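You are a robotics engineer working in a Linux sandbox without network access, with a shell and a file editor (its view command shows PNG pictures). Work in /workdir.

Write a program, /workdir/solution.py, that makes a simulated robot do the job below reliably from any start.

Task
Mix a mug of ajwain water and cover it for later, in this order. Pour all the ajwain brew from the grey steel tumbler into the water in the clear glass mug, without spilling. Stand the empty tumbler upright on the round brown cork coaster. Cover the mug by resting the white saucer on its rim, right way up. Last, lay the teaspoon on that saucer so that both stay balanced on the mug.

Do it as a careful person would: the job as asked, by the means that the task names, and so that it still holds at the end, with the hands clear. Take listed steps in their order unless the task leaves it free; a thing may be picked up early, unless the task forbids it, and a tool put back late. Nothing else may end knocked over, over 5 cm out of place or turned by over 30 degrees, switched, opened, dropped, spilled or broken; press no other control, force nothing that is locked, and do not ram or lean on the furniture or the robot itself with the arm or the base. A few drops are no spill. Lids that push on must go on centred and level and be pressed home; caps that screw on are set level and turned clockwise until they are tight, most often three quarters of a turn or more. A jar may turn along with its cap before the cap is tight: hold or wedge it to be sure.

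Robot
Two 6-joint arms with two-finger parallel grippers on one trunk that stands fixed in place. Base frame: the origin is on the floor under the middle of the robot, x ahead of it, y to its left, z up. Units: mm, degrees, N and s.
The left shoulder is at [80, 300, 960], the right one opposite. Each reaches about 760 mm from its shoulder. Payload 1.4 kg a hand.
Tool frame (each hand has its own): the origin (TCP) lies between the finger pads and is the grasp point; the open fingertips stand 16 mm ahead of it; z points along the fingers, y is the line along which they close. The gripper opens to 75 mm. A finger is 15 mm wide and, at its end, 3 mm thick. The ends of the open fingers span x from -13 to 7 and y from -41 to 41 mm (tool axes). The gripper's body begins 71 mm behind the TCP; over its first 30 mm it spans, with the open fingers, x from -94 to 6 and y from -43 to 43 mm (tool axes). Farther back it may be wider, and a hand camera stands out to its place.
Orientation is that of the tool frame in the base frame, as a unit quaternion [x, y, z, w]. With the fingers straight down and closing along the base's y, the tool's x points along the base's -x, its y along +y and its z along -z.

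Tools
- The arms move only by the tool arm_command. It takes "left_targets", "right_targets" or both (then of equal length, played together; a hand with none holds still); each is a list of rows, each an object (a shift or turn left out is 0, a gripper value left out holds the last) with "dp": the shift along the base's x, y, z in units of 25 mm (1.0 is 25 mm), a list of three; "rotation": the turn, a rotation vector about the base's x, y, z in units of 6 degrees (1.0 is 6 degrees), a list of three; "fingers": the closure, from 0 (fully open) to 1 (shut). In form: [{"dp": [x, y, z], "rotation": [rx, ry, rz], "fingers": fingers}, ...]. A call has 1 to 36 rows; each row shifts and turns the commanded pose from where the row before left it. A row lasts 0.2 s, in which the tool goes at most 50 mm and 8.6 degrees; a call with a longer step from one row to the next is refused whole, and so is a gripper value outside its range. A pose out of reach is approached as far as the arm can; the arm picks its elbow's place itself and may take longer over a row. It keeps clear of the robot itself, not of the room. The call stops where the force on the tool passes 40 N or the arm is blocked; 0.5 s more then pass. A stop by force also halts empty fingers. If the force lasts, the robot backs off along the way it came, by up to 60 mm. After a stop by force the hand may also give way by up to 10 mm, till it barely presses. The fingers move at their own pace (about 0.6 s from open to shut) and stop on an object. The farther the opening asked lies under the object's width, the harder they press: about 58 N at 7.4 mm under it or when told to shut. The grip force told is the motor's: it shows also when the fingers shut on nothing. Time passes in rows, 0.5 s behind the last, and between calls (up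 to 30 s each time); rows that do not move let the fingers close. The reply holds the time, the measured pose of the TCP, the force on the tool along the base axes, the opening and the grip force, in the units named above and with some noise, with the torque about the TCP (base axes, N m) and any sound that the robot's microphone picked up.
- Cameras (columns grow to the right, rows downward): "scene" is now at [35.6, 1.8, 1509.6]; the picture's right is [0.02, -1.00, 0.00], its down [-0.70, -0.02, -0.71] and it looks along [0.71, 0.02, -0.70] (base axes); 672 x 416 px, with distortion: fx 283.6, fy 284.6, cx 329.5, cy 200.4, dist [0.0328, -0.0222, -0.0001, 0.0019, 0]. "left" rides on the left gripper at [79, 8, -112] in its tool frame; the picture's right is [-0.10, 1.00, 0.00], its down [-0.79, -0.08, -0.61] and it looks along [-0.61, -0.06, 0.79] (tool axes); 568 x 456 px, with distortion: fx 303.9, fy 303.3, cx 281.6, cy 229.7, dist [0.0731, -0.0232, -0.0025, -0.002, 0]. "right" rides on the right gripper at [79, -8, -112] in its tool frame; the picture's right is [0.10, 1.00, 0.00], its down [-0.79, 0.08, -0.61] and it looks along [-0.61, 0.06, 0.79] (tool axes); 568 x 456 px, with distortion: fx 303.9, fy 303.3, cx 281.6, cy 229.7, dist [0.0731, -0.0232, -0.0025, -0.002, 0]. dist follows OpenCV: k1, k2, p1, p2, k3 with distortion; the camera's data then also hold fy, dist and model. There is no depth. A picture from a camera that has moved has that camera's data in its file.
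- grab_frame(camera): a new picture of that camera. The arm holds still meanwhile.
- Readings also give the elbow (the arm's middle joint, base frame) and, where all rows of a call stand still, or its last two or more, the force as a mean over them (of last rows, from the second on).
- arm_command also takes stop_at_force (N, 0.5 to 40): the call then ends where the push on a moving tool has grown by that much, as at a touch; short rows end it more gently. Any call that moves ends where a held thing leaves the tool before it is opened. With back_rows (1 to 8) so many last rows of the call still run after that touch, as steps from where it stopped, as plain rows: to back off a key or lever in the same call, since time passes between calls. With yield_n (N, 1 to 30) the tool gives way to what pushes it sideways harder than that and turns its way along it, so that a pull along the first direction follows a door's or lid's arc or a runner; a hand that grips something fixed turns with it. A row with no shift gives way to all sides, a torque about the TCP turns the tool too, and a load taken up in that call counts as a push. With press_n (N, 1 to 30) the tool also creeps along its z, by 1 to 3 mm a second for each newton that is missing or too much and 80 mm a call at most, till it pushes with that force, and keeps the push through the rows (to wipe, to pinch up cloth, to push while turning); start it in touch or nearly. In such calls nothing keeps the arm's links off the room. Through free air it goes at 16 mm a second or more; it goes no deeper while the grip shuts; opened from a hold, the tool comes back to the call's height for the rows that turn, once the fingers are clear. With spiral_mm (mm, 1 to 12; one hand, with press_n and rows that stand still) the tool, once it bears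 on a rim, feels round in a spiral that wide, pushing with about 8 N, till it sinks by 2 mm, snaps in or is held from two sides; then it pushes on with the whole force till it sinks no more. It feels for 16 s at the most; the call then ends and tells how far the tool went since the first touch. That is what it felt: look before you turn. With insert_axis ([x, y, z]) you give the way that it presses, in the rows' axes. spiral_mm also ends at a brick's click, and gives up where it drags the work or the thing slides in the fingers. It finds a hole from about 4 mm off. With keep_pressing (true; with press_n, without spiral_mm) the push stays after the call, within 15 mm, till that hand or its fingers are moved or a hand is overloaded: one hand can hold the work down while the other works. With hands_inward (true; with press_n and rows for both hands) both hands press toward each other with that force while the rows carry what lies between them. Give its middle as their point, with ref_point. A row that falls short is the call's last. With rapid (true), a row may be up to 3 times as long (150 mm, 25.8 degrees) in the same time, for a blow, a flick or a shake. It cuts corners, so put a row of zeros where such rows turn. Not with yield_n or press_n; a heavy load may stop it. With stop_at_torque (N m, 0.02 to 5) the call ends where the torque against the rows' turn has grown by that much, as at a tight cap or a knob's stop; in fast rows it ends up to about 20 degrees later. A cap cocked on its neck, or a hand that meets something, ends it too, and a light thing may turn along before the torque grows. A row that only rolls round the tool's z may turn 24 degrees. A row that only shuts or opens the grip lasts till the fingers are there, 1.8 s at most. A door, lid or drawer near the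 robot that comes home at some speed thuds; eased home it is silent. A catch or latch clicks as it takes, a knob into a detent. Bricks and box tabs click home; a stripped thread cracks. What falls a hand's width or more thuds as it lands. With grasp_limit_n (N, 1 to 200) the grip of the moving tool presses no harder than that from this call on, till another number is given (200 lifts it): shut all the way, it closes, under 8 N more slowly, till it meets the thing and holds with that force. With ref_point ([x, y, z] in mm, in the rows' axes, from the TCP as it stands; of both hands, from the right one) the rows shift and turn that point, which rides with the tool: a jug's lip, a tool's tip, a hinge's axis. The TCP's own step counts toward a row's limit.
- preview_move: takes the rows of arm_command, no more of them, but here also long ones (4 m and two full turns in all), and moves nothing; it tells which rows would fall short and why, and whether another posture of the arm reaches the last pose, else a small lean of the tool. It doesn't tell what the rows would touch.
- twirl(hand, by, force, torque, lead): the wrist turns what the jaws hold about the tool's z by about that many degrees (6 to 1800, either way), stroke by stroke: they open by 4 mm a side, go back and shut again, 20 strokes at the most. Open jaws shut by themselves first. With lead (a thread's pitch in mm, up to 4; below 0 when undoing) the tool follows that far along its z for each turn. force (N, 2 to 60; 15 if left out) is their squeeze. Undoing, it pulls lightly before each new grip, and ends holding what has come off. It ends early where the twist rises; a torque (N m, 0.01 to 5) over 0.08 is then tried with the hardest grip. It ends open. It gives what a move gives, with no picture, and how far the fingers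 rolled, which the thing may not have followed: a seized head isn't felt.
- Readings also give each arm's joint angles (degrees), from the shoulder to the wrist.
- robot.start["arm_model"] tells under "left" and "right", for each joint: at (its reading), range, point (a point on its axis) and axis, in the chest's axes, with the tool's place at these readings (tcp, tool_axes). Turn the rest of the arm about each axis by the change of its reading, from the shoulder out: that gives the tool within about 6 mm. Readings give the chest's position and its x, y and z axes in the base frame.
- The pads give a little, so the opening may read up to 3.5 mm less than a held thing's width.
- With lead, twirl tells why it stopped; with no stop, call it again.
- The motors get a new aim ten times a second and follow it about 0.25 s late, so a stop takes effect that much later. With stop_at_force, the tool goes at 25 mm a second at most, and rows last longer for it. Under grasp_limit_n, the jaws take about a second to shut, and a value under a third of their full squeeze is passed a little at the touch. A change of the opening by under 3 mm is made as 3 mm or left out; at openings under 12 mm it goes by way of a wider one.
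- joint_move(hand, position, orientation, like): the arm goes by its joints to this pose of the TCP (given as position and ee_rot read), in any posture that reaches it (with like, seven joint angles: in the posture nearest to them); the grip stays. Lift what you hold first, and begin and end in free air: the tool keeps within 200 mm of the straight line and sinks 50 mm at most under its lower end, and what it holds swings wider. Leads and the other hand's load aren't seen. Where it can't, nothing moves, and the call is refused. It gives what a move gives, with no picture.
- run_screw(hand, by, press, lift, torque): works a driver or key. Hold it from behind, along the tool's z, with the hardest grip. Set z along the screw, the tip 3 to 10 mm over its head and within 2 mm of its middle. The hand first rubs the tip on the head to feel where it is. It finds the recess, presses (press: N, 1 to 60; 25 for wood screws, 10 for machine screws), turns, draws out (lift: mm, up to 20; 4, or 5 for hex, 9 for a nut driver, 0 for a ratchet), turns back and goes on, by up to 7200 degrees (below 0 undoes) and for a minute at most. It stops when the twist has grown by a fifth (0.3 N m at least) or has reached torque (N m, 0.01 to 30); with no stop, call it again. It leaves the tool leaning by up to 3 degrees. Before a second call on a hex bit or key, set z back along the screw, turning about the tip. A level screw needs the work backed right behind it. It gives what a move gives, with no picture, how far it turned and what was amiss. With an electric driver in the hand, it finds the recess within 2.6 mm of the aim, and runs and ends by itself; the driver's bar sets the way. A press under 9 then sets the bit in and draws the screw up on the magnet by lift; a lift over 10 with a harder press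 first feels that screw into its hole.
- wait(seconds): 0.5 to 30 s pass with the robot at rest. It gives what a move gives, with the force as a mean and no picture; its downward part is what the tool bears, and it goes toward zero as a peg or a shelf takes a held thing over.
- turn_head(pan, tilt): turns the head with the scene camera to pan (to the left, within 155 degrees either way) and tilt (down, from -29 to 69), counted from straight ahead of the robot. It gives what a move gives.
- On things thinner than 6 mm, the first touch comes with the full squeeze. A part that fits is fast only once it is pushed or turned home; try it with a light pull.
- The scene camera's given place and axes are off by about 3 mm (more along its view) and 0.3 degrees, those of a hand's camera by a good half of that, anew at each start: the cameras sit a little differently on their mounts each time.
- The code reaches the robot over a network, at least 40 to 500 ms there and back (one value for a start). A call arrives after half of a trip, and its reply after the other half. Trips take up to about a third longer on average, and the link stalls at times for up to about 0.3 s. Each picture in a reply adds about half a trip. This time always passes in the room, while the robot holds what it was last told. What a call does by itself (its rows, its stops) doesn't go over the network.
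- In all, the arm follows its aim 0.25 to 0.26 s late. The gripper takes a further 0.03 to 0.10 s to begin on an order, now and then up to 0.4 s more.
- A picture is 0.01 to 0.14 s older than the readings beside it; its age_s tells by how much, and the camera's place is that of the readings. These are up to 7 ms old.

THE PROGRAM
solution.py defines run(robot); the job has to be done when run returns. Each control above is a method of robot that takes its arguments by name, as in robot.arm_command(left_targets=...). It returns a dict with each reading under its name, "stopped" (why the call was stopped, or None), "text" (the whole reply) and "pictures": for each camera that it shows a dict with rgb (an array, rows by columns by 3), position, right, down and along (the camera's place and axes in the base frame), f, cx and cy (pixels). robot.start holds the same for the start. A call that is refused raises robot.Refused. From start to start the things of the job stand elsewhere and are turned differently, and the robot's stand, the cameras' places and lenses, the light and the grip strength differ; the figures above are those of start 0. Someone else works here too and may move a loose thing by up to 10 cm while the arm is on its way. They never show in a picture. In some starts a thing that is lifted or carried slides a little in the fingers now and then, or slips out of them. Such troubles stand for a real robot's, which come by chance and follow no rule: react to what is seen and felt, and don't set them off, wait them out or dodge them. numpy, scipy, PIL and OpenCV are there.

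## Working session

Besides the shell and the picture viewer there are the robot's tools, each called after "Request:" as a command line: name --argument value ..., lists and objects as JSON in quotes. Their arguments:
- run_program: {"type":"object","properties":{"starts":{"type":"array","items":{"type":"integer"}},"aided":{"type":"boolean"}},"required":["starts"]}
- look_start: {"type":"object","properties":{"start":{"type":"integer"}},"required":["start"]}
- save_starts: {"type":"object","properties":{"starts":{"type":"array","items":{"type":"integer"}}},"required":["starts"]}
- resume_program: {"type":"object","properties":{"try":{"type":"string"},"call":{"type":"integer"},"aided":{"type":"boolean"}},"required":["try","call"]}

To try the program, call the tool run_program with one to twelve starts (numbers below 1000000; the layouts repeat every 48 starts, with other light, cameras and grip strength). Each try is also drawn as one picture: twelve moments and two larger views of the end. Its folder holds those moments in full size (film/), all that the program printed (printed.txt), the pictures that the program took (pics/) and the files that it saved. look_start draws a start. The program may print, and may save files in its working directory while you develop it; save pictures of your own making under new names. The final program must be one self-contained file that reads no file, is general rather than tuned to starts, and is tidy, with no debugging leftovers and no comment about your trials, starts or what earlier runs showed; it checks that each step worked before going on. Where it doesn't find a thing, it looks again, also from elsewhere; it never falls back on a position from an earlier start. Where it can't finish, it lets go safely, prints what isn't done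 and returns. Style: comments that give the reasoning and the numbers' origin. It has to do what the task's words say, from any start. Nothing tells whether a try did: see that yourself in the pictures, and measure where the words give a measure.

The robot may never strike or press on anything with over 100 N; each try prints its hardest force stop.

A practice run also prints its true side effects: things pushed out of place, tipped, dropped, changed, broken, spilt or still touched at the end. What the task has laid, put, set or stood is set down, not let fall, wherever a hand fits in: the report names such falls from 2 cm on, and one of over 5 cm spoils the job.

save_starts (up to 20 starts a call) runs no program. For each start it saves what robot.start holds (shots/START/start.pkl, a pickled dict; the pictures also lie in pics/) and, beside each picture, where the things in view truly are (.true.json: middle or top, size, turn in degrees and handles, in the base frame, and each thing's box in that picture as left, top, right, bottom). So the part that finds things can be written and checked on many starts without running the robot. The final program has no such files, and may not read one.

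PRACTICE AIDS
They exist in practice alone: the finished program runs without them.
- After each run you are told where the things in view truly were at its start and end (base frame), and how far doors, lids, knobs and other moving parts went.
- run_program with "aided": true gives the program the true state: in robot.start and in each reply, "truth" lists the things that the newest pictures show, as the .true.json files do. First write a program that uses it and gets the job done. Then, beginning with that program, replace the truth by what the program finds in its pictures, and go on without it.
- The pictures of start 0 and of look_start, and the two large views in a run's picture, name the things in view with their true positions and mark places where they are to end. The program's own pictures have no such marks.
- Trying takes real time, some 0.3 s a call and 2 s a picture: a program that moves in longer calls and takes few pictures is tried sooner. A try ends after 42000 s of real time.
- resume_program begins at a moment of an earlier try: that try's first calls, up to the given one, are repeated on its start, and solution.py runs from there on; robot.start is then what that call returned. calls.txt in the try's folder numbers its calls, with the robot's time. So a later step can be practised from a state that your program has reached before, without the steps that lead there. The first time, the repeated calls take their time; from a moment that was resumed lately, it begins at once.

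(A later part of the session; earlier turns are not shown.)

View /workdir/dev/t.png

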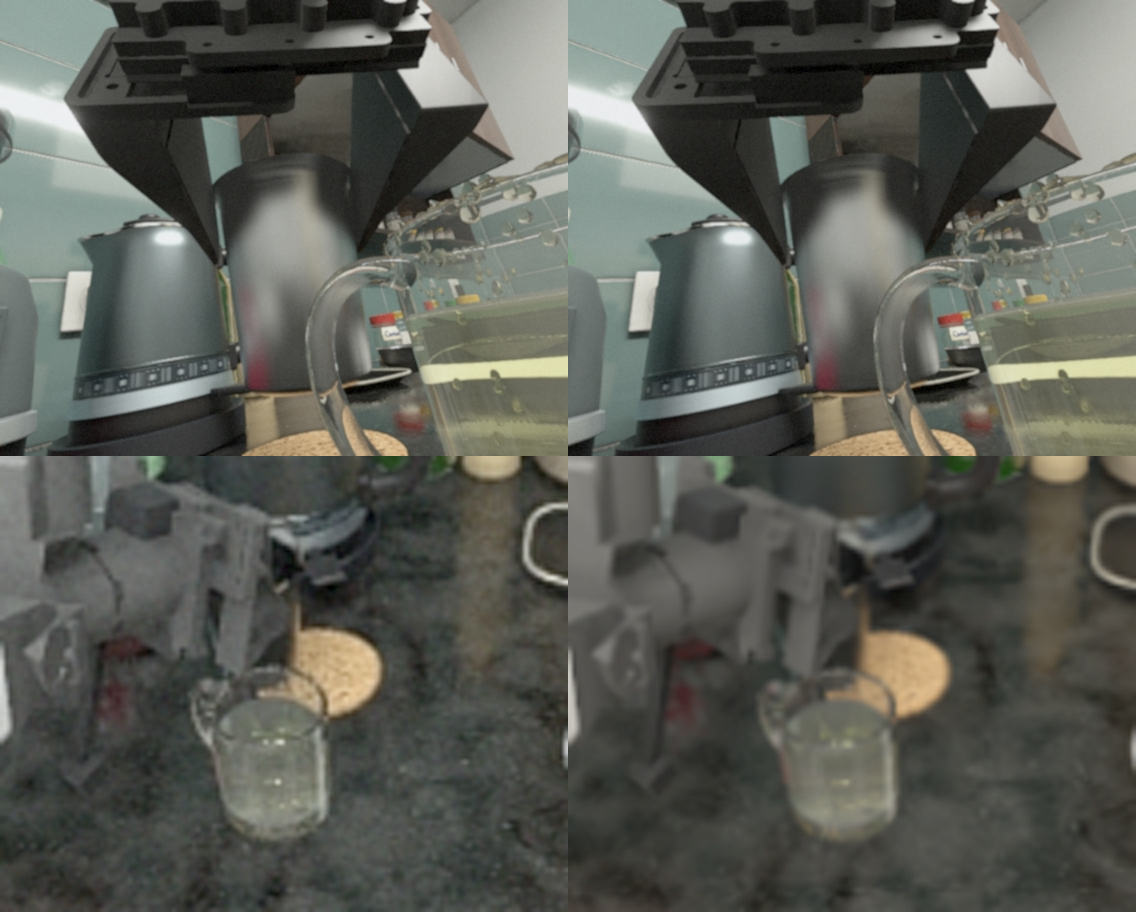

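```bash
sed -n 1,485p /workdir/src/p4.py
```

```text
# ---------------------------------------------------------------- how things are held and moved

WEIGHT = {"tumbler": 1.4, "saucer": 1.7, "teaspoon": 0.2}
EMPTY_TUMBLER = 0.8
SQUEEZE = {"tumbler": 40, "saucer": 50, "teaspoon": 40}
JAWS = {"tumbler": OPEN, "saucer": 22, "teaspoon": 30}       # opening on the way in and out
FORK = 30                                                    # opening for pushing: two tips keep a thing straight
LEAST_WIDTH = {"tumbler": 50, "saucer": 0.15, "teaspoon": 2.8}      # the pads give, so thin things read thinner
LIP_WIDTH = 63.5                                             # from here on the fingers also bear on the tumbler's lip
MOST_WIDTH = {"tumbler": 73.5, "saucer": 10, "teaspoon": 14}
# To where the fingers withdraw, and from where they come in, in the tool frame. As far as the arm's reach
# allows, the hand comes to the teaspoon steeper than it grips, so that its camera looks down on it. Where
# the teaspoon lies across the arm, the wrist may not bend that far: then the hand comes in from the side.
WITHDRAW = {"tumbler": shift(-18, 0, -60), "saucer": shift(0, 0, -45), "teaspoon": shift(-25, 0, -40)}
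APPROACHES = {name: pose[None] for name, pose in WITHDRAW.items()}
APPROACHES["teaspoon"] = (turn("x", np.array([0.0, 0, 0, 18, -18]))
                          @ shift([-30, -20, -5, -20, -20], 0, [-35, -55, -65, -55, -55])
                          @ turn("y", np.array([22.0, 12, 0, 12, 12])))
# How far a thing may shift and swivel in the fingers, along and about the tool's axes.
IN_HAND = {"tumbler": [3, 1, 3, 1.5, 4, 1.5], "saucer": [3, 1.5, 3, 5, 3, 2], "teaspoon": [0] * 6}
RELAY = 50                                                   # the cost of setting a thing down for a new grip
CENTRED = {"tumbler": 70, "saucer": 8, "teaspoon": 110}     # how far each may sit from its base's middle
TRIES, ATTEMPTS = 8, 7


def grips(name):
    """Ways to hold a thing: the tool's poses in the thing's frame, each with how poor it is."""
    if name == "tumbler":
        # From the side, the fingertips past its axis and the fingers' upper edges under its lip. A flatter hand
        # reaches farther, but must grip higher to keep its camera off the worktop, and the lip then keeps it
        # from going in as deep. The fourth grip holds by the lip alone, and is only for when nothing else reaches.
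        # The last is flat and low, to pour far out: it can only be had where the camera hangs over the worktop's edge.
        beyond, height, pitch = np.array([[7.0, 8, 10, 12, 2], [40, 49, 58, 72, 42], [28, 25, 22, 24, 12]])
        return zip(shift(-beyond, 0, height) @ aim(0, pitch), [0, 30, 90, 280, 50])
    if name == "saucer":
        # By the rim, along its slope, the lower fingertip just over the worktop.
        return zip(shift(-73, 0, 20) @ aim(0, 28, np.array([90.0, -90])), [0, 0])
    # By the edges of the handle, from behind or from over the bowl, the fingertips on the worktop. Toward
    # the bowl the handle stands higher, and so lies deeper between the pads.
    x, heading, pitch = grid([-45, -25, -5, 10], [0, 180], [39, 50, 70])
    tips = 16 * np.sin(np.radians(pitch)) + 7 * np.cos(np.radians(pitch))
    return zip(shift(x, 0, tips) @ turn("z", heading) @ shift(-6) @ aim(0, pitch),
               np.interp(x, [-45, -25, -5, 10], [35, 10, 0, 5]) + np.abs(pitch - 50) / 5)


def leaning(name, poses, degrees):
    """Poses in which a thing stands on the edge of its foot, tipped toward its x or back."""
    foot = {"tumbler": 26, "saucer": 40, "teaspoon": 60}[name]
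    return shift(0, 0, foot * np.abs(np.sin(np.radians(degrees)))) @ poses @ turn("y", degrees)


TILTS = np.array([0.0, 13, 25, 35, 45, 53, 60, 68, 75, 83, 90, 98, 106])


def pouring(height):
    """The tumbler's poses over the mug, as it tips toward x about its lip. The lip sinks and comes in
    as the wall below it swings clear; it stays short of the middle, as the stream runs forward."""
    inward = np.interp(TILTS, [0, 25, 45, 53, 75], [-85, -58, -30, -22, -15])
    over = np.interp(TILTS, [45, 60, 75], [20, 8, 0])
    return shift(inward, 0, HEIGHT["mug"] + height + over) @ turn("y", TILTS) @ shift(-37, 0, -HEIGHT["tumbler"])


def wetting(poses, grip):
    """The cost of brew running over the lower finger, if the tumbler pours in these poses. The stream falls
    past the finger's whole thickness, so the lip's low point must lie some 25 mm beyond the finger's edge."""
    lips = inverse(grip) @ turn("z", bearing(-poses[..., 2, :2])) @ shift(37, 0, HEIGHT["tumbler"])
    return np.interp(beyond_pads(place(lips)), [5, 21, 27], [300, 30, 0]) * (lean(poses) > 90)


class Job:
    def __init__(self, robot):
        self.robot, self.world = robot, World(robot.start)
        self.arms = {hand: Arm(robot, self.world, hand) for hand in SIDES}
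        self.weight = dict(WEIGHT)
        self.hidden = set()                          # things that an arm has kept every camera from seeing
        self.misses = collections.Counter()          # how often each hand has failed with each grip
        self.plain_water = {}                        # the water's colour before the pour, to each hand's camera
        self.pours = self.regrips = 0

    # ------------------------------------------------------------ looking

    def picture(self, camera):
        return self.world.develop(camera, self.robot.grab_frame(camera=camera)["pictures"][camera])

    def look(self, camera, sought=(), anywhere=False):
        """Takes a picture and follows every known thing in it; tells which were seen. It searches for the
        sought things, and in the wide view of the head for all that are not where they were."""
        world, picture = self.world, self.picture(camera)
        seen = {name: world.check(picture, name) for name in DRUMS if name in world.anchor}
        for name in DRUMS:
            least = 0.8 if anywhere else 0           # once a thing has been missed, a poor fit proves nothing
            missed = name in sought and (seen.get(name) or 0) <= least or camera == "scene" and seen.get(name) == 0
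            if missed and not world.holder.get(name):
                seen[name] = world.find(picture, name, anywhere)
        return seen

    def park(self, *arms):
        """Takes empty hands out of the way and out of the head's view."""
        for arm in arms or self.arms.values():
            home = shift(220, 480 * SIDES[arm.hand], 1050) @ aim(48 * SIDES[arm.hand], 75)
            if not arm.held and length(place(arm.pose) - place(home)) > 40:
                arm.travel(home)

    def other(self, arm):
        return next(other for other in self.arms.values() if other is not arm)

    def search(self, *names):
        """Finds things anywhere: with the head, turned several ways, and then with the hand cameras."""
        missing = list(names)

        def done(camera, anywhere=True):
            seen = self.look(camera, missing, anywhere)
            missing[:] = [name for name in missing if not seen[name]]
            return not missing

        self.park()
        if done("scene", anywhere=False):
            return
        for pan, tilt in ((0, 48), (22, 44), (-22, 44), (0, 62)):
            self.robot.turn_head(pan=pan, tilt=tilt)
            if done("scene"):
                break
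        self.robot.turn_head(pan=0, tilt=48)
        for arm in self.arms.values():
            for (out, pitch), heading in itertools.product(((300, 75), (420, 65)), (-10, -45, 15)):
                if missing and not arm.held:         # from high enough to pass over whatever is not yet found
                    arm.travel(shift(*arm.chain.base) @ turn("z", heading * SIDES[arm.hand])
                               @ shift(out, 0, 110) @ aim(0, pitch))
                    done(arm.hand)
            self.park(arm)
        if missing:
            raise Trouble("cannot find the " + " and the ".join(missing))

    def in_place(self, name, arm):
        """Looks for a thing that the arm is about to work on. Tells whether it still is where it was."""
        marks = [[x, 0, 0] for x, *_ in DRUMS[name]]     # on its axis, or all along the teaspoon
        before = carry(self.world.pose(name), marks)
        seen = [self.look(camera, [name])[name] for camera in ("scene", arm.hand)]
        if not any(seen):                            # the arm is in the way: the other hand takes a look
            helper = self.other(arm)
            for pitch in (40, 65):
                if not any(seen) and self.view(helper, name, pitch, distance=220):
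                    seen.append(self.look(helper.hand, [name])[name])
            self.park(helper)
        if not any(seen) and name in self.hidden:    # it was there all the same when last hidden like this
            self.hidden.remove(name)
            return True
        if not any(seen):
            self.stand_back(arm)
            self.search(name)
        still = length(carry(self.world.pose(name), marks) - before).max() < (22 if name == "teaspoon" else 8)
        if still and not any(seen):
            self.hidden.add(name)
        return still and any(seen)

    def stand_back(self, arm):
        """Takes a hand up and to its own side, leaning as it does, and if it can still over the worktop.
        A thing that is not where it was may be right beside the hand, so that first rises clear of it."""
        back, up = grid([15, 40, 70, 100], [100, 75, 50, 25])
        poses = shift(0, 0, up) @ arm.pose @ shift(0, 0, -back)
        index = arm.best(poses[:, None], back / 2 - up, room=10)[1]
        if index is not None:
            arm.line(poses[index], 12)
        out, up = grid([430, 380, 330, 280], [130, 100, 70])
        poses = shift(*arm.chain.base) @ turn("z", 25 * SIDES[arm.hand]) @ shift(out, 0, up)
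        poses = poses @ turn("z", -arm.heading(arm.pose)) @ inverse(at(arm.pose)) @ arm.pose
        index = arm.best(poses[:, None], (430 - out) / 2 + (130 - up) / 3)[1]
        if index is not None:
            arm.travel(poses[index], 20)

    def view(self, arm, name, pitch, roll=0, distance=130):
        """Points the fingers, and so the hand camera, at a thing from some way off, if there is room."""
        world = self.world
        target = at(world.pose(name)) @ shift(0, 0, HEIGHT[name])
        swing, steeper, less, farther = grid([-45, -30, -15, 0, 15, 30, 45], [-25, -15, -8, 0, 10, 20],
                                             [0, 0.5] if roll else [0], [0, 40, 80, 130, 200, 280])
        poses = target @ aim(arm.heading(target) + swing, pitch + steeper, roll * (1 - less))
        poses = poses @ shift(0, 0, -distance - farther)
        cost = np.abs(swing) / 2 + np.abs(steeper) + 60 * less + farther / 5
        cost[place(poses)[:, 2] < COUNTER + 70] = np.inf
        points, other_arm = carry(world.pose(name), hull(name)[::3]), arm.other_arm()

        def hidden(pose):
            sight = np.linspace(points, place(pose[0] @ world.seat[arm.hand]), 20)[1:]
            blocked = other_arm.query(sight, distance_upper_bound=30)[0] < 20
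            for other in set(world.anchor) - {name}:
                blocked |= world.gap(other, sight) < -2
            return 200 * blocked.any(0).mean()

        index = arm.best(poses[:, None], cost, room=60, extra=hidden, other_arm=other_arm)[1]
        if index is not None:
            arm.travel(poses[index])
        return index is not None

    def calibrate(self, arm):
        """Views of the things in different postures tell an arm's errors. If the first outline locks onto
        something else, the later ones do not fit: the views are then taken again, beginning with the next."""
        world = self.world
        far_first = sorted((name for name in DRUMS if name != "teaspoon" and not world.holder[name]),
                           key=lambda name: -length(place(world.pose(name)) - arm.chain.base))
        views = list(zip(far_first, (35, 45, 45, 60), (0, 70, -70, 0)))
        for first in range(len(views)):
            world.reset(arm.hand, World.ARM_SPREAD, World.ARM_MEAN if first else world.part(arm.hand))
            misfits = 0
            for name, pitch, roll in views[first:] + views[:first]:
                if self.view(arm, name, pitch, roll):
                    seen = self.look(arm.hand)
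                    misfits += {seen[other] for other in far_first} - {None} == {0}
                    if not seen[name]:
                        self.look("scene")
            self.park(arm)
            self.look("scene")
            if misfits < 2:
                return
        raise Trouble(f"the {arm.hand} hand's pictures do not agree with the head's")

    def survey(self):
        """Finds the things, each arm's errors and the worktop's edge."""
        for arm in self.arms.values():               # a hand may begin below the worktop's edge
            if place(arm.pose)[2] < 1000:
                arm.line(shift(0, 0, 1030 - place(arm.pose)[2]) @ arm.pose, 25)
        self.robot.turn_head(pan=0, tilt=48)
        self.search(*DRUMS)
        for arm in self.arms.values():
            self.calibrate(arm)
        self.world.find_edge(self.picture("scene"))

    # ------------------------------------------------------------ goals
    # A set of goals is a function of the arm. It gives many sequences of the thing's poses, the cost of
    # each, and how they are to be tested for room.

    def over_mug(self, arm):
        mug = at(self.world.pose("mug"))
        swing, spin, sense, height, raised, short, veer = grid(
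            np.arange(-60, 61, 10), [48, 58, 68, 78, 88], [1, -1], [21, 27], [0, 25], [0, 4, 8, 12], [0, 25])
        toward = swing - sense * spin
        # Tipping turns a pitched hand's heading; veering against that keeps it pointing away from the shoulder.
        headings = toward[:, None] - (sense * veer)[:, None] * np.sin(np.radians(TILTS))
        # The lip must be low while the brew runs: from 40 mm over the rim it splashes out. Before the brew
        # nears the lip and once it is out, the tumbler may be higher, and at first farther short of the mug.
        heights = height[:, None] + raised[:, None] * np.interp(TILTS, [13, 45, 83, 106], [1, 0, 0, 0.4])
        shorts = short[:, None] * np.interp(TILTS, [25, 53], [3.5, 1])
        poses = mug @ turn("z", arm.heading(mug)) @ shift(-shorts) @ turn("z", headings)
        poses = poses @ pouring(heights) @ turn("z", sense * spin)[:, None]
        poses = np.concatenate([poses[:, :1] @ shift(-80), poses], 1)      # from here its camera sees the mug
        cost = 2.5 * (height - 21) + raised / 4 + np.abs(swing) / 6 + short ** 2 / 4 + veer / 10
        cost += np.interp(spin, [48, 65, 78, 88], [9, 2, 0, 20])    # at 90 the lower finger comes closest to the rim
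        cost += 25 * np.maximum(-np.cos(np.radians(toward + arm.heading(mug))), 0)     # tipping toward the robot
        cost += 12 * (sense == SIDES[arm.hand])      # from its own side the arm hides less
        return poses, cost, dict(room=10, opening=66)

    def on_coaster(self, arm):
        coaster = at(self.world.pose("coaster"))
        # At the very end of the arm's reach, the tumbler is put on the near side of the coaster, or slides
        # down the last bit between the opening fingers: that lets the hand lie flatter.
        swing, short, tip, slide = grid(np.arange(-60, 61, 4), np.arange(0, 37, 4), np.arange(-12, 13, 2), [0, 6, 12])
        down = coaster @ turn("z", arm.heading(coaster)) @ shift(-short, 0, 6 + slide) @ turn("z", swing)
        down = leaning("tumbler", down, tip)
        cost = np.abs(swing) / 6 + short * (1 + short / 10) + np.abs(tip) + tip ** 2 / 10 + 3 * slide
        cost += 20 * np.maximum(short - 42 * np.sin(np.radians(tip)) - 36, 0)      # its weight nears the edge
        way = [shift(0, 0, 28 * share) @ down @ shift(-54 * share) for share in (1, 0.5, 0)]   # also the hand's way out
        return np.stack(way, 1), cost, dict(room=20, opening=OPEN, skip=["coaster"])

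    def on_mug(self, arm):
        mug = at(self.world.pose("mug"))
        swing = np.arange(-90.0, 91, 5)
        down = mug @ turn("z", arm.heading(mug) + swing) @ shift(0, 0, SEATS["mug"][1])
        way = np.stack([down @ shift(-10, 0, 25), down], 1)
        return way, np.abs(swing) / 6, dict(room=6, opening=10, skip=["mug", "teaspoon"])

    def on_saucer(self, arm):
        if not self.covered():
            raise Trouble("the saucer is no longer on the mug")
        saucer = at(self.world.pose("saucer"))
        yaw, short, along, tip = grid(np.arange(0, 360, 10), [0, 8, 16], [0, -10, -20, -32, -44],
                                      [-12, -8, -4, 0, 4, 8, 14])
        heading = turn("z", arm.heading(saucer))
        down = heading @ shift(-short) @ turn("z", yaw) @ shift(along) @ turn("y", tip)
        # Down until handle or bowl meets the dish. The other end then has a little way to fall.
        x = np.arange(-72, 70, 4)
        underside = carry(down, place(shift(x, 0, np.interp(x, [-72, -45, 5, 48, 70], [1, 3, 11, 0, 6]))))
        over = underside[..., 2] - np.interp(length(underside[..., :2]), *DISH)
        fall = over[:, x > 25].min(1) - over.min(1) + (over[:, x < 0].min(1) - over.min(1)) / 2
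        cost = short / 2 + np.abs(along + 10) / 3 + (length(place(down)) / 4) ** 2 + 1.5 * fall
        down = saucer @ shift(0, 0, 4.5 - over.min(1)) @ down       # just short of it: a push would tip the saucer
        start = saucer @ heading @ shift(-15, 0, 22) @ inverse(saucer @ heading) @ down
        return np.stack([start, down], 1), cost, dict(room=10, opening=20, skip=["saucer", "mug"])

    def brink(self, name, poses):
        """The cost of leaving a thing in poses near the worktop's edge, which is known to about 10 mm."""
        inside = carry(poses, hull(name))[..., 0].min(-1) - self.world.edge
        return np.where(inside > 10, np.maximum(40 - inside, 0), np.inf)

    def aside(self, name, taker=None, grip=None):
        """Goals on the worktop between the arms, from where the taker can pick the thing with that grip."""
        x, y, yaw, tip = grid(np.arange(self.world.edge + 50, 600, 30), np.arange(-210, 211, 30),
                              np.arange(0, 360, 15), [0, 6, 12, 18, 23])
        down = shift(x, y, COUNTER) @ turn("z", yaw)
        cost = np.abs(x - 500) / 10 + np.abs(y) / 15 + 4 * tip + self.brink(name, down)
        if taker:
            alike = 5 if name == "teaspoon" else 120     # a round thing is the same whichever way it is turned
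            picks = [self.plan_pick(taker, name, grip, pose)[0] for pose in down[::alike]]
            cost += np.repeat(np.minimum(picks, 1000), alike)        # where it can't, a later move may still help
        down = leaning(name, down, tip)
        return lambda arm: (np.stack([shift(0, 0, 25) @ down, down], 1), cost, dict(room=40, opening=JAWS[name]))

    # ------------------------------------------------------------ planning

    def plan_pick(self, arm, name, grip, pose):
        """The cost of taking a thing from a pose with this grip, and the tool's best way in."""
        if name == "teaspoon":                       # only right along it: taken askew, it tips onto its edge
            tools, cost = (at(pose) @ turn("z", bearing(pose[:3, 0])) @ grip)[None], np.zeros(1)
        else:
            swing = np.arange(-90.0, 91, 5)
            tools, cost = pose @ turn("z", arm.heading(pose) - bearing(pose[:3, 0]) + swing) @ grip, np.abs(swing) / 6
        ways = np.vstack([np.stack([tools @ approach, tools], 1) for approach in APPROACHES[name]])
        cost = np.concatenate([cost + 12 * min(rank, 2) for rank in range(len(APPROACHES[name]))])
        cost, index = arm.best(ways, cost, opening=JAWS[name], skip=[name])
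        return cost, None if index is None else ways[index]

    def can_take(self, name):
        """Whether either hand can grip a thing where it lies."""
        return any(self.plan_pick(arm, name, grip, self.world.pose(name))[1] is not None
                   for arm in self.arms.values() for grip, _ in grips(name))

    def plan_goal(self, arm, name, grip, goals):
        """The cost of the best of the goals with this grip, and that goal."""
        poses, costs, how = goals(arm)
        if name == "tumbler":
            costs = costs + wetting(poses[:, -1], grip)
        if arm.held == name:                         # of goals that are alike, it keeps to the one at hand
            away = step_of(inverse(arm.pose) @ poses[:, 0] @ grip)
            costs = costs - np.maximum(60 - length(away[:, :3]) - 4 * length(away[:, 3:]), 0) / 4
        cost, index = arm.best(poses @ grip, costs, grip=(name, inverse(grip)), **how)
        return cost, None if index is None else poses[index]

    def plan_held(self, arm, goals):
        cost, goal = self.plan_goal(arm, arm.held, inverse(self.world.grip(arm.held)), goals)
        return cost, arm, goal

    def plan_stroke(self, ways, cost, touched):
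        """The arm that is best for one of these strokes of the empty fingertips, and that stroke's index."""
        (cost, index), arm = min(((arm.best(ways, cost, room=15, opening=FORK, skip=touched), arm)
                                  for arm in self.arms.values()), key=lambda option: option[0][0])
        return arm, index if cost < 200 else None

    def holds(self, name, goals):
        """Each arm and grip with the cost of taking the thing to the goals with it, the best first."""
        options = [(poor + self.plan_goal(arm, name, grip, goals)[0], arm, grip)
                   for arm in self.arms.values() for grip, poor in grips(name)]
        return sorted(options, key=lambda option: option[0])

    def choose(self, name, holds, later=None):
        """The best of these holds when the cost of getting it, and of a later goal, is counted in."""
        best = np.inf, None, None
        for cost, arm, grip in holds:
            if cost < best[0]:
                cost += self.plan_pick(arm, name, grip, self.world.pose(name))[0]
                cost += 20 * self.misses[arm.hand, grip.tobytes()]
                if later:
                    cost += min(self.plan_goal(arm, name, grip, later)[0], RELAY)
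                if cost < best[0]:
                    best = cost, arm, grip
        return best

    def fetch(self, name, goals, later=None):
        """Gets a thing into a hand that can take it to the goals, if need be by setting it down for a
        new grip. Gives that arm and the best goal."""
        for _ in range(TRIES):
            holder = self.arms.get(self.world.holder[name])
            if holder:
                cost, arm, way = self.plan_held(holder, goals)
                print("fetch", name, cost, 0, False)  # DEV
                if cost < RELAY:
                    return arm, way
            elif name == "teaspoon" and not self.can_take(name):
                self.rake()
                continue
            holds = self.holds(name, goals)
            ideal = holds[0][0]
            if not holder:
                cost, arm, way = self.choose(name, holds, later)
            relayed = False
            if ideal + RELAY * (2 if later and not holder else 1) < cost:
                aside = self.aside(name, *holds[0][1:])
                relay = self.plan_held(holder, aside) if holder else self.choose(name, self.holds(name, aside))
                relayed = relay[0] + ideal + RELAY < cost
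                if relayed:
                    cost, arm, way = relay
            print("fetch", name, cost, ideal, relayed)  # DEV
            if not np.isfinite(cost):
                raise Trouble(f"neither arm can take the {name} to its place")
            if not holder:
                self.pick(arm, name, way)
            elif not relayed:
                return arm, way
            else:
                self.hover(arm, way)
                if (way := self.confirm(arm, aside)) is not None:
                    self.set_down(arm, way[-1])
        raise Trouble(f"could not get hold of the {name}")

    # ------------------------------------------------------------ handling

    def pick(self, arm, name, grip):
        """Takes a thing. Gives up, with the hand clear, if it has been moved or the grip fails."""
        world = self.world
        self.park(self.other(arm))
        arm.fingers(JAWS[name])
        self.view(arm, name, 60 if name == "teaspoon" else 45, -0.6 * bearing(grip[2, :2] * [-1, 1]))
        if not self.in_place(name, arm):
            return
        way = self.plan_pick(arm, name, grip, world.pose(name))[1]
        if way is None:
            return
        relative = inverse(world.pose(name)) @ way
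        arm.travel(way[0])
        if not self.in_place(name, arm):
            return
        approach, tool = world.pose(name) @ relative
        arm.settle(approach, 4)
        arm.line(tool)
        arm.settle(tool, 2)
        if name == "teaspoon":                       # makes sure that the fingertips are down on the worktop
            arm.line(shift(0, 0, -3) @ tool)
        arm.fingers(0, grasp_limit_n=SQUEEZE[name])
        if name == "tumbler" and lean(tool) > 108:   # a flat hand does not get to its lip
            self.deepen(arm, tool)
        if not LEAST_WIDTH[name] < arm.opening < MOST_WIDTH[name]:
            self.misses[arm.hand, grip.tobytes()] += 1
            return self.let_go(arm, name)
        spot = arm.pose @ inverse(grip)
        world.put(name, spot, IN_HAND[name], arm.hand)
        world.load[arm.hand] = self.weight[name]
        arm.line(shift(0, 0, 30) @ arm.pose)
        if self.check_grip(arm) == 0 and not self.misses[arm.hand, grip.tobytes()]:
            self.misses[arm.hand, grip.tobytes()] += 1       # it does not sit in the fingers as meant
            self.set_down(arm, spot)

    def deepen(self, arm, tool):
        """Takes the tumbler a little deeper until the fingers bear on its lip too: from a shallower grip it
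        creeps out. Empty, it needs less of that."""
        for depth in (3, 6, 9):
            if LEAST_WIDTH["tumbler"] < arm.opening < LIP_WIDTH - (2 if self.pours else 0):
                arm.fingers(OPEN)
                arm.settle(shift(*depth * tool[:2, 2]) @ tool, 2)
                arm.fingers(0)

    def rake(self):
        """A teaspoon that lies crosswise cannot be gripped far out or close before something tall. The
        fingertips then come down beyond it and draw it in. It follows straightest if drawn by its neck."""
        world = self.world
        along, side, swing, pitch, pull = grid([-35, -20, -5, 6], [90, -90], np.arange(-45, 46, 15),
                                               [39, 45, 55, 70], [35, 55, 75])
        beyond = (16 + 18 * np.abs(np.sin(np.radians(swing)))) / np.cos(np.radians(swing))    # both tips clear it
        lanes = shift(along) @ turn("z", side + swing)
        tips = aim(0, pitch) @ shift(-7, 0, -16)
        strokes = np.stack([lanes @ shift(out, 0, up) @ tips
                            for out, up in ((beyond, 30), (beyond, 0), (-pull, 0), (-pull, 30))], 1)
        drawn = lanes @ shift(-pull - 8) @ turn("z", -side) @ shift(-along)       # it ends square to the fingers
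        cost = (6 - along) / 2 + np.abs(swing) / 3 + np.abs(pitch - 55) / 3 + np.abs(pull - 55) / 2
        cost += self.brink("teaspoon", world.pose("teaspoon") @ drawn)
        arm, index = self.plan_stroke(world.pose("teaspoon") @ strokes, cost, ["teaspoon"])
        if index is None:
            raise Trouble("neither hand can get at the teaspoon")
        self.park(self.other(arm))
        arm.fingers(FORK)
        arm.travel(world.pose("teaspoon") @ strokes[index, 0], 20)
        if self.in_place("teaspoon", arm):
            above, *rest = world.pose("teaspoon") @ strokes[index]
            arm.settle(above, 3)
            for pose in rest:
                arm.line(pose, 6)
            world.stand("teaspoon", world.pose("teaspoon") @ drawn[index])
            self.search("teaspoon")

    def check_grip(self, arm):
        """Looks how the held thing sits in the fingers now, and at whatever else is in view. Gives 0 if the
        held thing should show, but does not."""
        picture = self.picture(arm.hand)
        share = self.world.fit_in_hand(picture, arm.held, IN_HAND[arm.held])
        for name in DRUMS:
            if name != arm.held:
```

```bash
cd /workdir; cat dev/sim3.py; cat dev/mk.sh dev/final.sh; nproc; ls shots | wc -l; ls shots | head -80 | tr '\n' ' '; ls shots/30 shots/30/pics; cat shots/30/pics/*scene.true.json | head -60
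```

```text
"""offline, with random slides, slips, moves and stops"""
import sim; from sim import *
lib.ATTEMPTS=7
RAD={'mug':62,'saucer':78,'tumbler':38,'coaster':50,'teaspoon':14}
def free(w,n,P):
    pts=carry(P,[[x,0,0] for x in range(-72,73,12)]) if n=='teaspoon' else place(P)[None]
    if pts[:,0].min()<w.edge+RAD[n]*.6 or pts[:,0].max()>830: return False
    for o in DRUMS:
        if o==n or w.holder[o]: continue
        q=carry(w.pose(o),[[x,0,0] for x in range(-72,73,12)]) if o=='teaspoon' else place(w.pose(o))[None]
        if length(pts[:,None,:2]-q[:,:2]).min()<RAD[n]+RAD[o]+5: return False
    return True
def go3(seed,rs):
    rng=np.random.default_rng([seed,rs]); d,T=shot(seed); f=Fake(d); out=[]; left={'slide':rng.integers(1,3),'slip':rng.random()<.5,'move':rng.random()<.8,'stop':rng.random()<.3}
    mover=rng.choice(list(DRUMS))
    def look(self,camera,sought=(),anywhere=False):
        w=self.world; f.job=self
        for name in sought:
            if name not in w.anchor: w.stand(name,T[name])
        if left['move'] and f.want and list(sought)==[mover] and camera=='scene' and not w.holder[mover] and place(w.pose(mover))[2]<COUNTER+2 and not (mover=='coaster' and length(w.offset('tumbler','coaster'))<50 and not w.holder['tumbler']) and not (mover=='mug' and self.covered()):
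            left['move']=0
            for _ in range(100):
                a=rng.uniform(-np.pi,np.pi); v=rng.uniform(30,100)*np.array([np.cos(a),np.sin(a)]); P=shift(*v)@w.pose(mover)@turn('z',rng.uniform(-15,15))
                if free(w,mover,P) and min(length((place(P)-a.chain.base)[:2]) for a in self.arms.values())<(600 if mover=='teaspoon' else 700): w.stand(mover,P); out.append('MOVE-%s%s'%(mover[:3],place(P)[:2].round())); break
        return {n:True for n in DRUMS}
    def cg(self,arm):
        w=self.world; n=arm.held
        if n!='teaspoon' and left['slide'] and rng.random()<.35 and lean(w.pose(n))<30:
            left['slide']-=1
            if n=='tumbler': x,z,sw=rng.uniform(-5,18),rng.uniform(-13,6),rng.uniform(-15,32); S=shift(x,0,z)@turn('y',sw)
            else: x,z,sw=rng.uniform(-8,8),rng.uniform(0,8),rng.uniform(-20,20); S=shift(x,0,z)@turn('y',sw)
            w.anchor[n]=S@w.anchor[n]; out.append('SLIDE-%s(%.0f %.0f %.0f)'%(n[:3],x,z,sw))
        return 1
    ac=Fake.arm_command
    def cmd(left_targets=None,right_targets=None,**k):
        h='left' if left_targets else 'right'; rows=left_targets or right_targets
        for r in rows: assert 0<=r.get('fingers',0)<=1
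        stop=None; w=f.job and f.job.world; n=f.job and f.job.arms[h].held
        if f.want and 'fingers' not in rows[0] and left['stop'] and rng.random()<.03: left['stop']=0; stop='force'; rows=rows[:len(rows)//2+1]; out.append('STOP')
        r=ac(f,**{h+'_targets':rows}); r['stopped']=stop
        if n and n!='tumbler' and left['slip'] and rng.random()<.2 and 'fingers' not in rows[0]:
            P=f.cmd[h]@w.grip(n); P=shift(*place(P)[:2],COUNTER)@turn('z',bearing(P[:3,0]))
            if free(w,n,P): left['slip']=0; f.w[h]=r[h+'_grip_width']=0; r['stopped']='left the tool'; out.append('SLIP-%s%s'%(n[:3],place(P)[:2].round()))
        for k in SIDES: r[k+'_grip_width']+=.1
        return r
    f.arm_command=cmd
    door=[t['centre'][0] for t in json.load(open(f'/workdir/shots/{seed}/pics/000_scene.true.json'))['things'] if 'counter cupboard' in t['name']]
    World.find_edge=lambda w,p: setattr(w,'edge',door[0]-41 if door else 383 if seed==7 else 333)
    Job.look=look; Job.check_grip=cg; Job.picture=lambda *a:None; World.water_colour=lambda *a:np.full(2,np.nan); World.dark_share=lambda w,p:float(place(w.pose('teaspoon'))[2]>950)
    def pick(self,arm,name,grip):
        f.job=self; f.want=name; g=np.argmin([abs(g-grip).sum() for g,_ in grips(name)]); out.append('%s:%s%d'%(name[:3],arm.hand[0].upper(),g)); return sim._pick(self,arm,name,grip)
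    Job.pick=pick
    def rk(self):
        f.want='teaspoon'; sim._rake(self); out.append('RAKE')
    Job.rake=rk
    lib.print=lambda *a: a[0]=='fetch' or out.append(' '.join(map(str,a)).replace('Trouble: ','!')[:60])
    t=time.time()
    try: run(f)
    except Exception as e: out.append('CRASH '+repr(e)+' @'+'>'.join(fr.name for fr in traceback.extract_tb(e.__traceback__)[2:]))
    out=[k+('x%d'%n if (n:=len(list(g)))>1 else '') for k,g in itertools.groupby(out)]
    w=f.job.world; print('OK ' if out[-1]=='Done.' else 'BAD',seed,rs,'%.0fs'%(time.time()-t),' '.join(out)[:900],'off %.0f'%length(w.offset('tumbler','coaster')),flush=True)
if __name__=='__main__':
    for s in eval(sys.argv[2]): go3(s,int(sys.argv[1]))
cd /workdir; cat src/p1.py src/p2.py src/p3.py src/p4.py dev/wrap.py dev/wrap2.py > solution.py; python -c "import ast;ast.parse(open('solution.py').read())"
cd /workdir; cat src/p1.py src/p2.py src/p3.py src/p4.py | grep -v '# DEV$' > solution.py; python -c "import ast;ast.parse(open('solution.py').read())"; awk 'length>120{print FILENAME": "FNR": "length}' solution.py; python -m pyflakes solution.py 2>/dev/null; wc -l solution.py
2
64
0 1 10 11 12 13 14 15 16 17 18 19 2 20 21 22 23 24 25 255 26 27 28 29 3 30 303 31 32 33 34 35 351 36 37 38 39 399 4 40 41 42 43 44 45 46 47 48 49 5 50 51 52 53 54 55 56 57 58 59 6 7 8 9 shots/30:
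pics
start.pkl

shots/30/pics:
000_left.json
000_left.png
000_left.true.json
000_right.json
000_right.png
000_right.true.json
000_scene.json
000_scene.png
000_scene.true.json
{"time_s": 0.0, "things": [{"name": "steel tumbler", "centre": [463.0, 68.0, 957.0], "size": [76.0, 74.0, 93.0], "yaw": -178.0, "tilt": 0, "foot_top_z": [910.0, 1003.0], "box": [308, 206, 343, 253]}, {"name": "glass mug", "centre": [632.0, 90.0, 955.0], "size": [108.0, 77.0, 90.0], "yaw": 54.0, "tilt": 0, "foot_top_z": [910.0, 1000.0], "handles": [[661.0, 131.0, 966.0]], "box": [310, 161, 346, 205]}, {"name": "coaster", "centre": [761.0, 57.0, 913.0], "size": [100.0, 100.0, 6.0], "yaw": -86.0, "tilt": 0, "foot_top_z": [910.0, 916.0], "box": [326, 154, 359, 176]}, {"name": "saucer", "centre": [650.0, -198.0, 920.0], "size": [150.0, 148.0, 20.0], "yaw": 116.0, "tilt": 0, "foot_top_z": [910.0, 930.0], "box": [405, 175, 463, 214]}, {"name": "rim of the glass mug", "top": [623.0, 78.0, 1000.0], "size": [78.0, 78.0], "yaw": -138.0}, {"name": "teaspoon", "centre": [438.0, -63.0, 918.0], "size": [149.0, 32.0, 15.0], "yaw": -125.0, "tilt": 0, "foot_top_z": [910.0, 925.0], "handles": [[450.0, -46.0, 917.0]], "box": [355, 240, 411, 278]}, {"name": "kitchen scale tare button", "centre": [628.0, 459.0, 929.0], "handles": [[628.0, 459.0, 931.0]], "moves": "slides", "axis": [0.0, 0.0, -1.0], "now": -0.0, "shut_open": [0.0, 2.0], "box": [193, 175, 199, 180]}]}
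```

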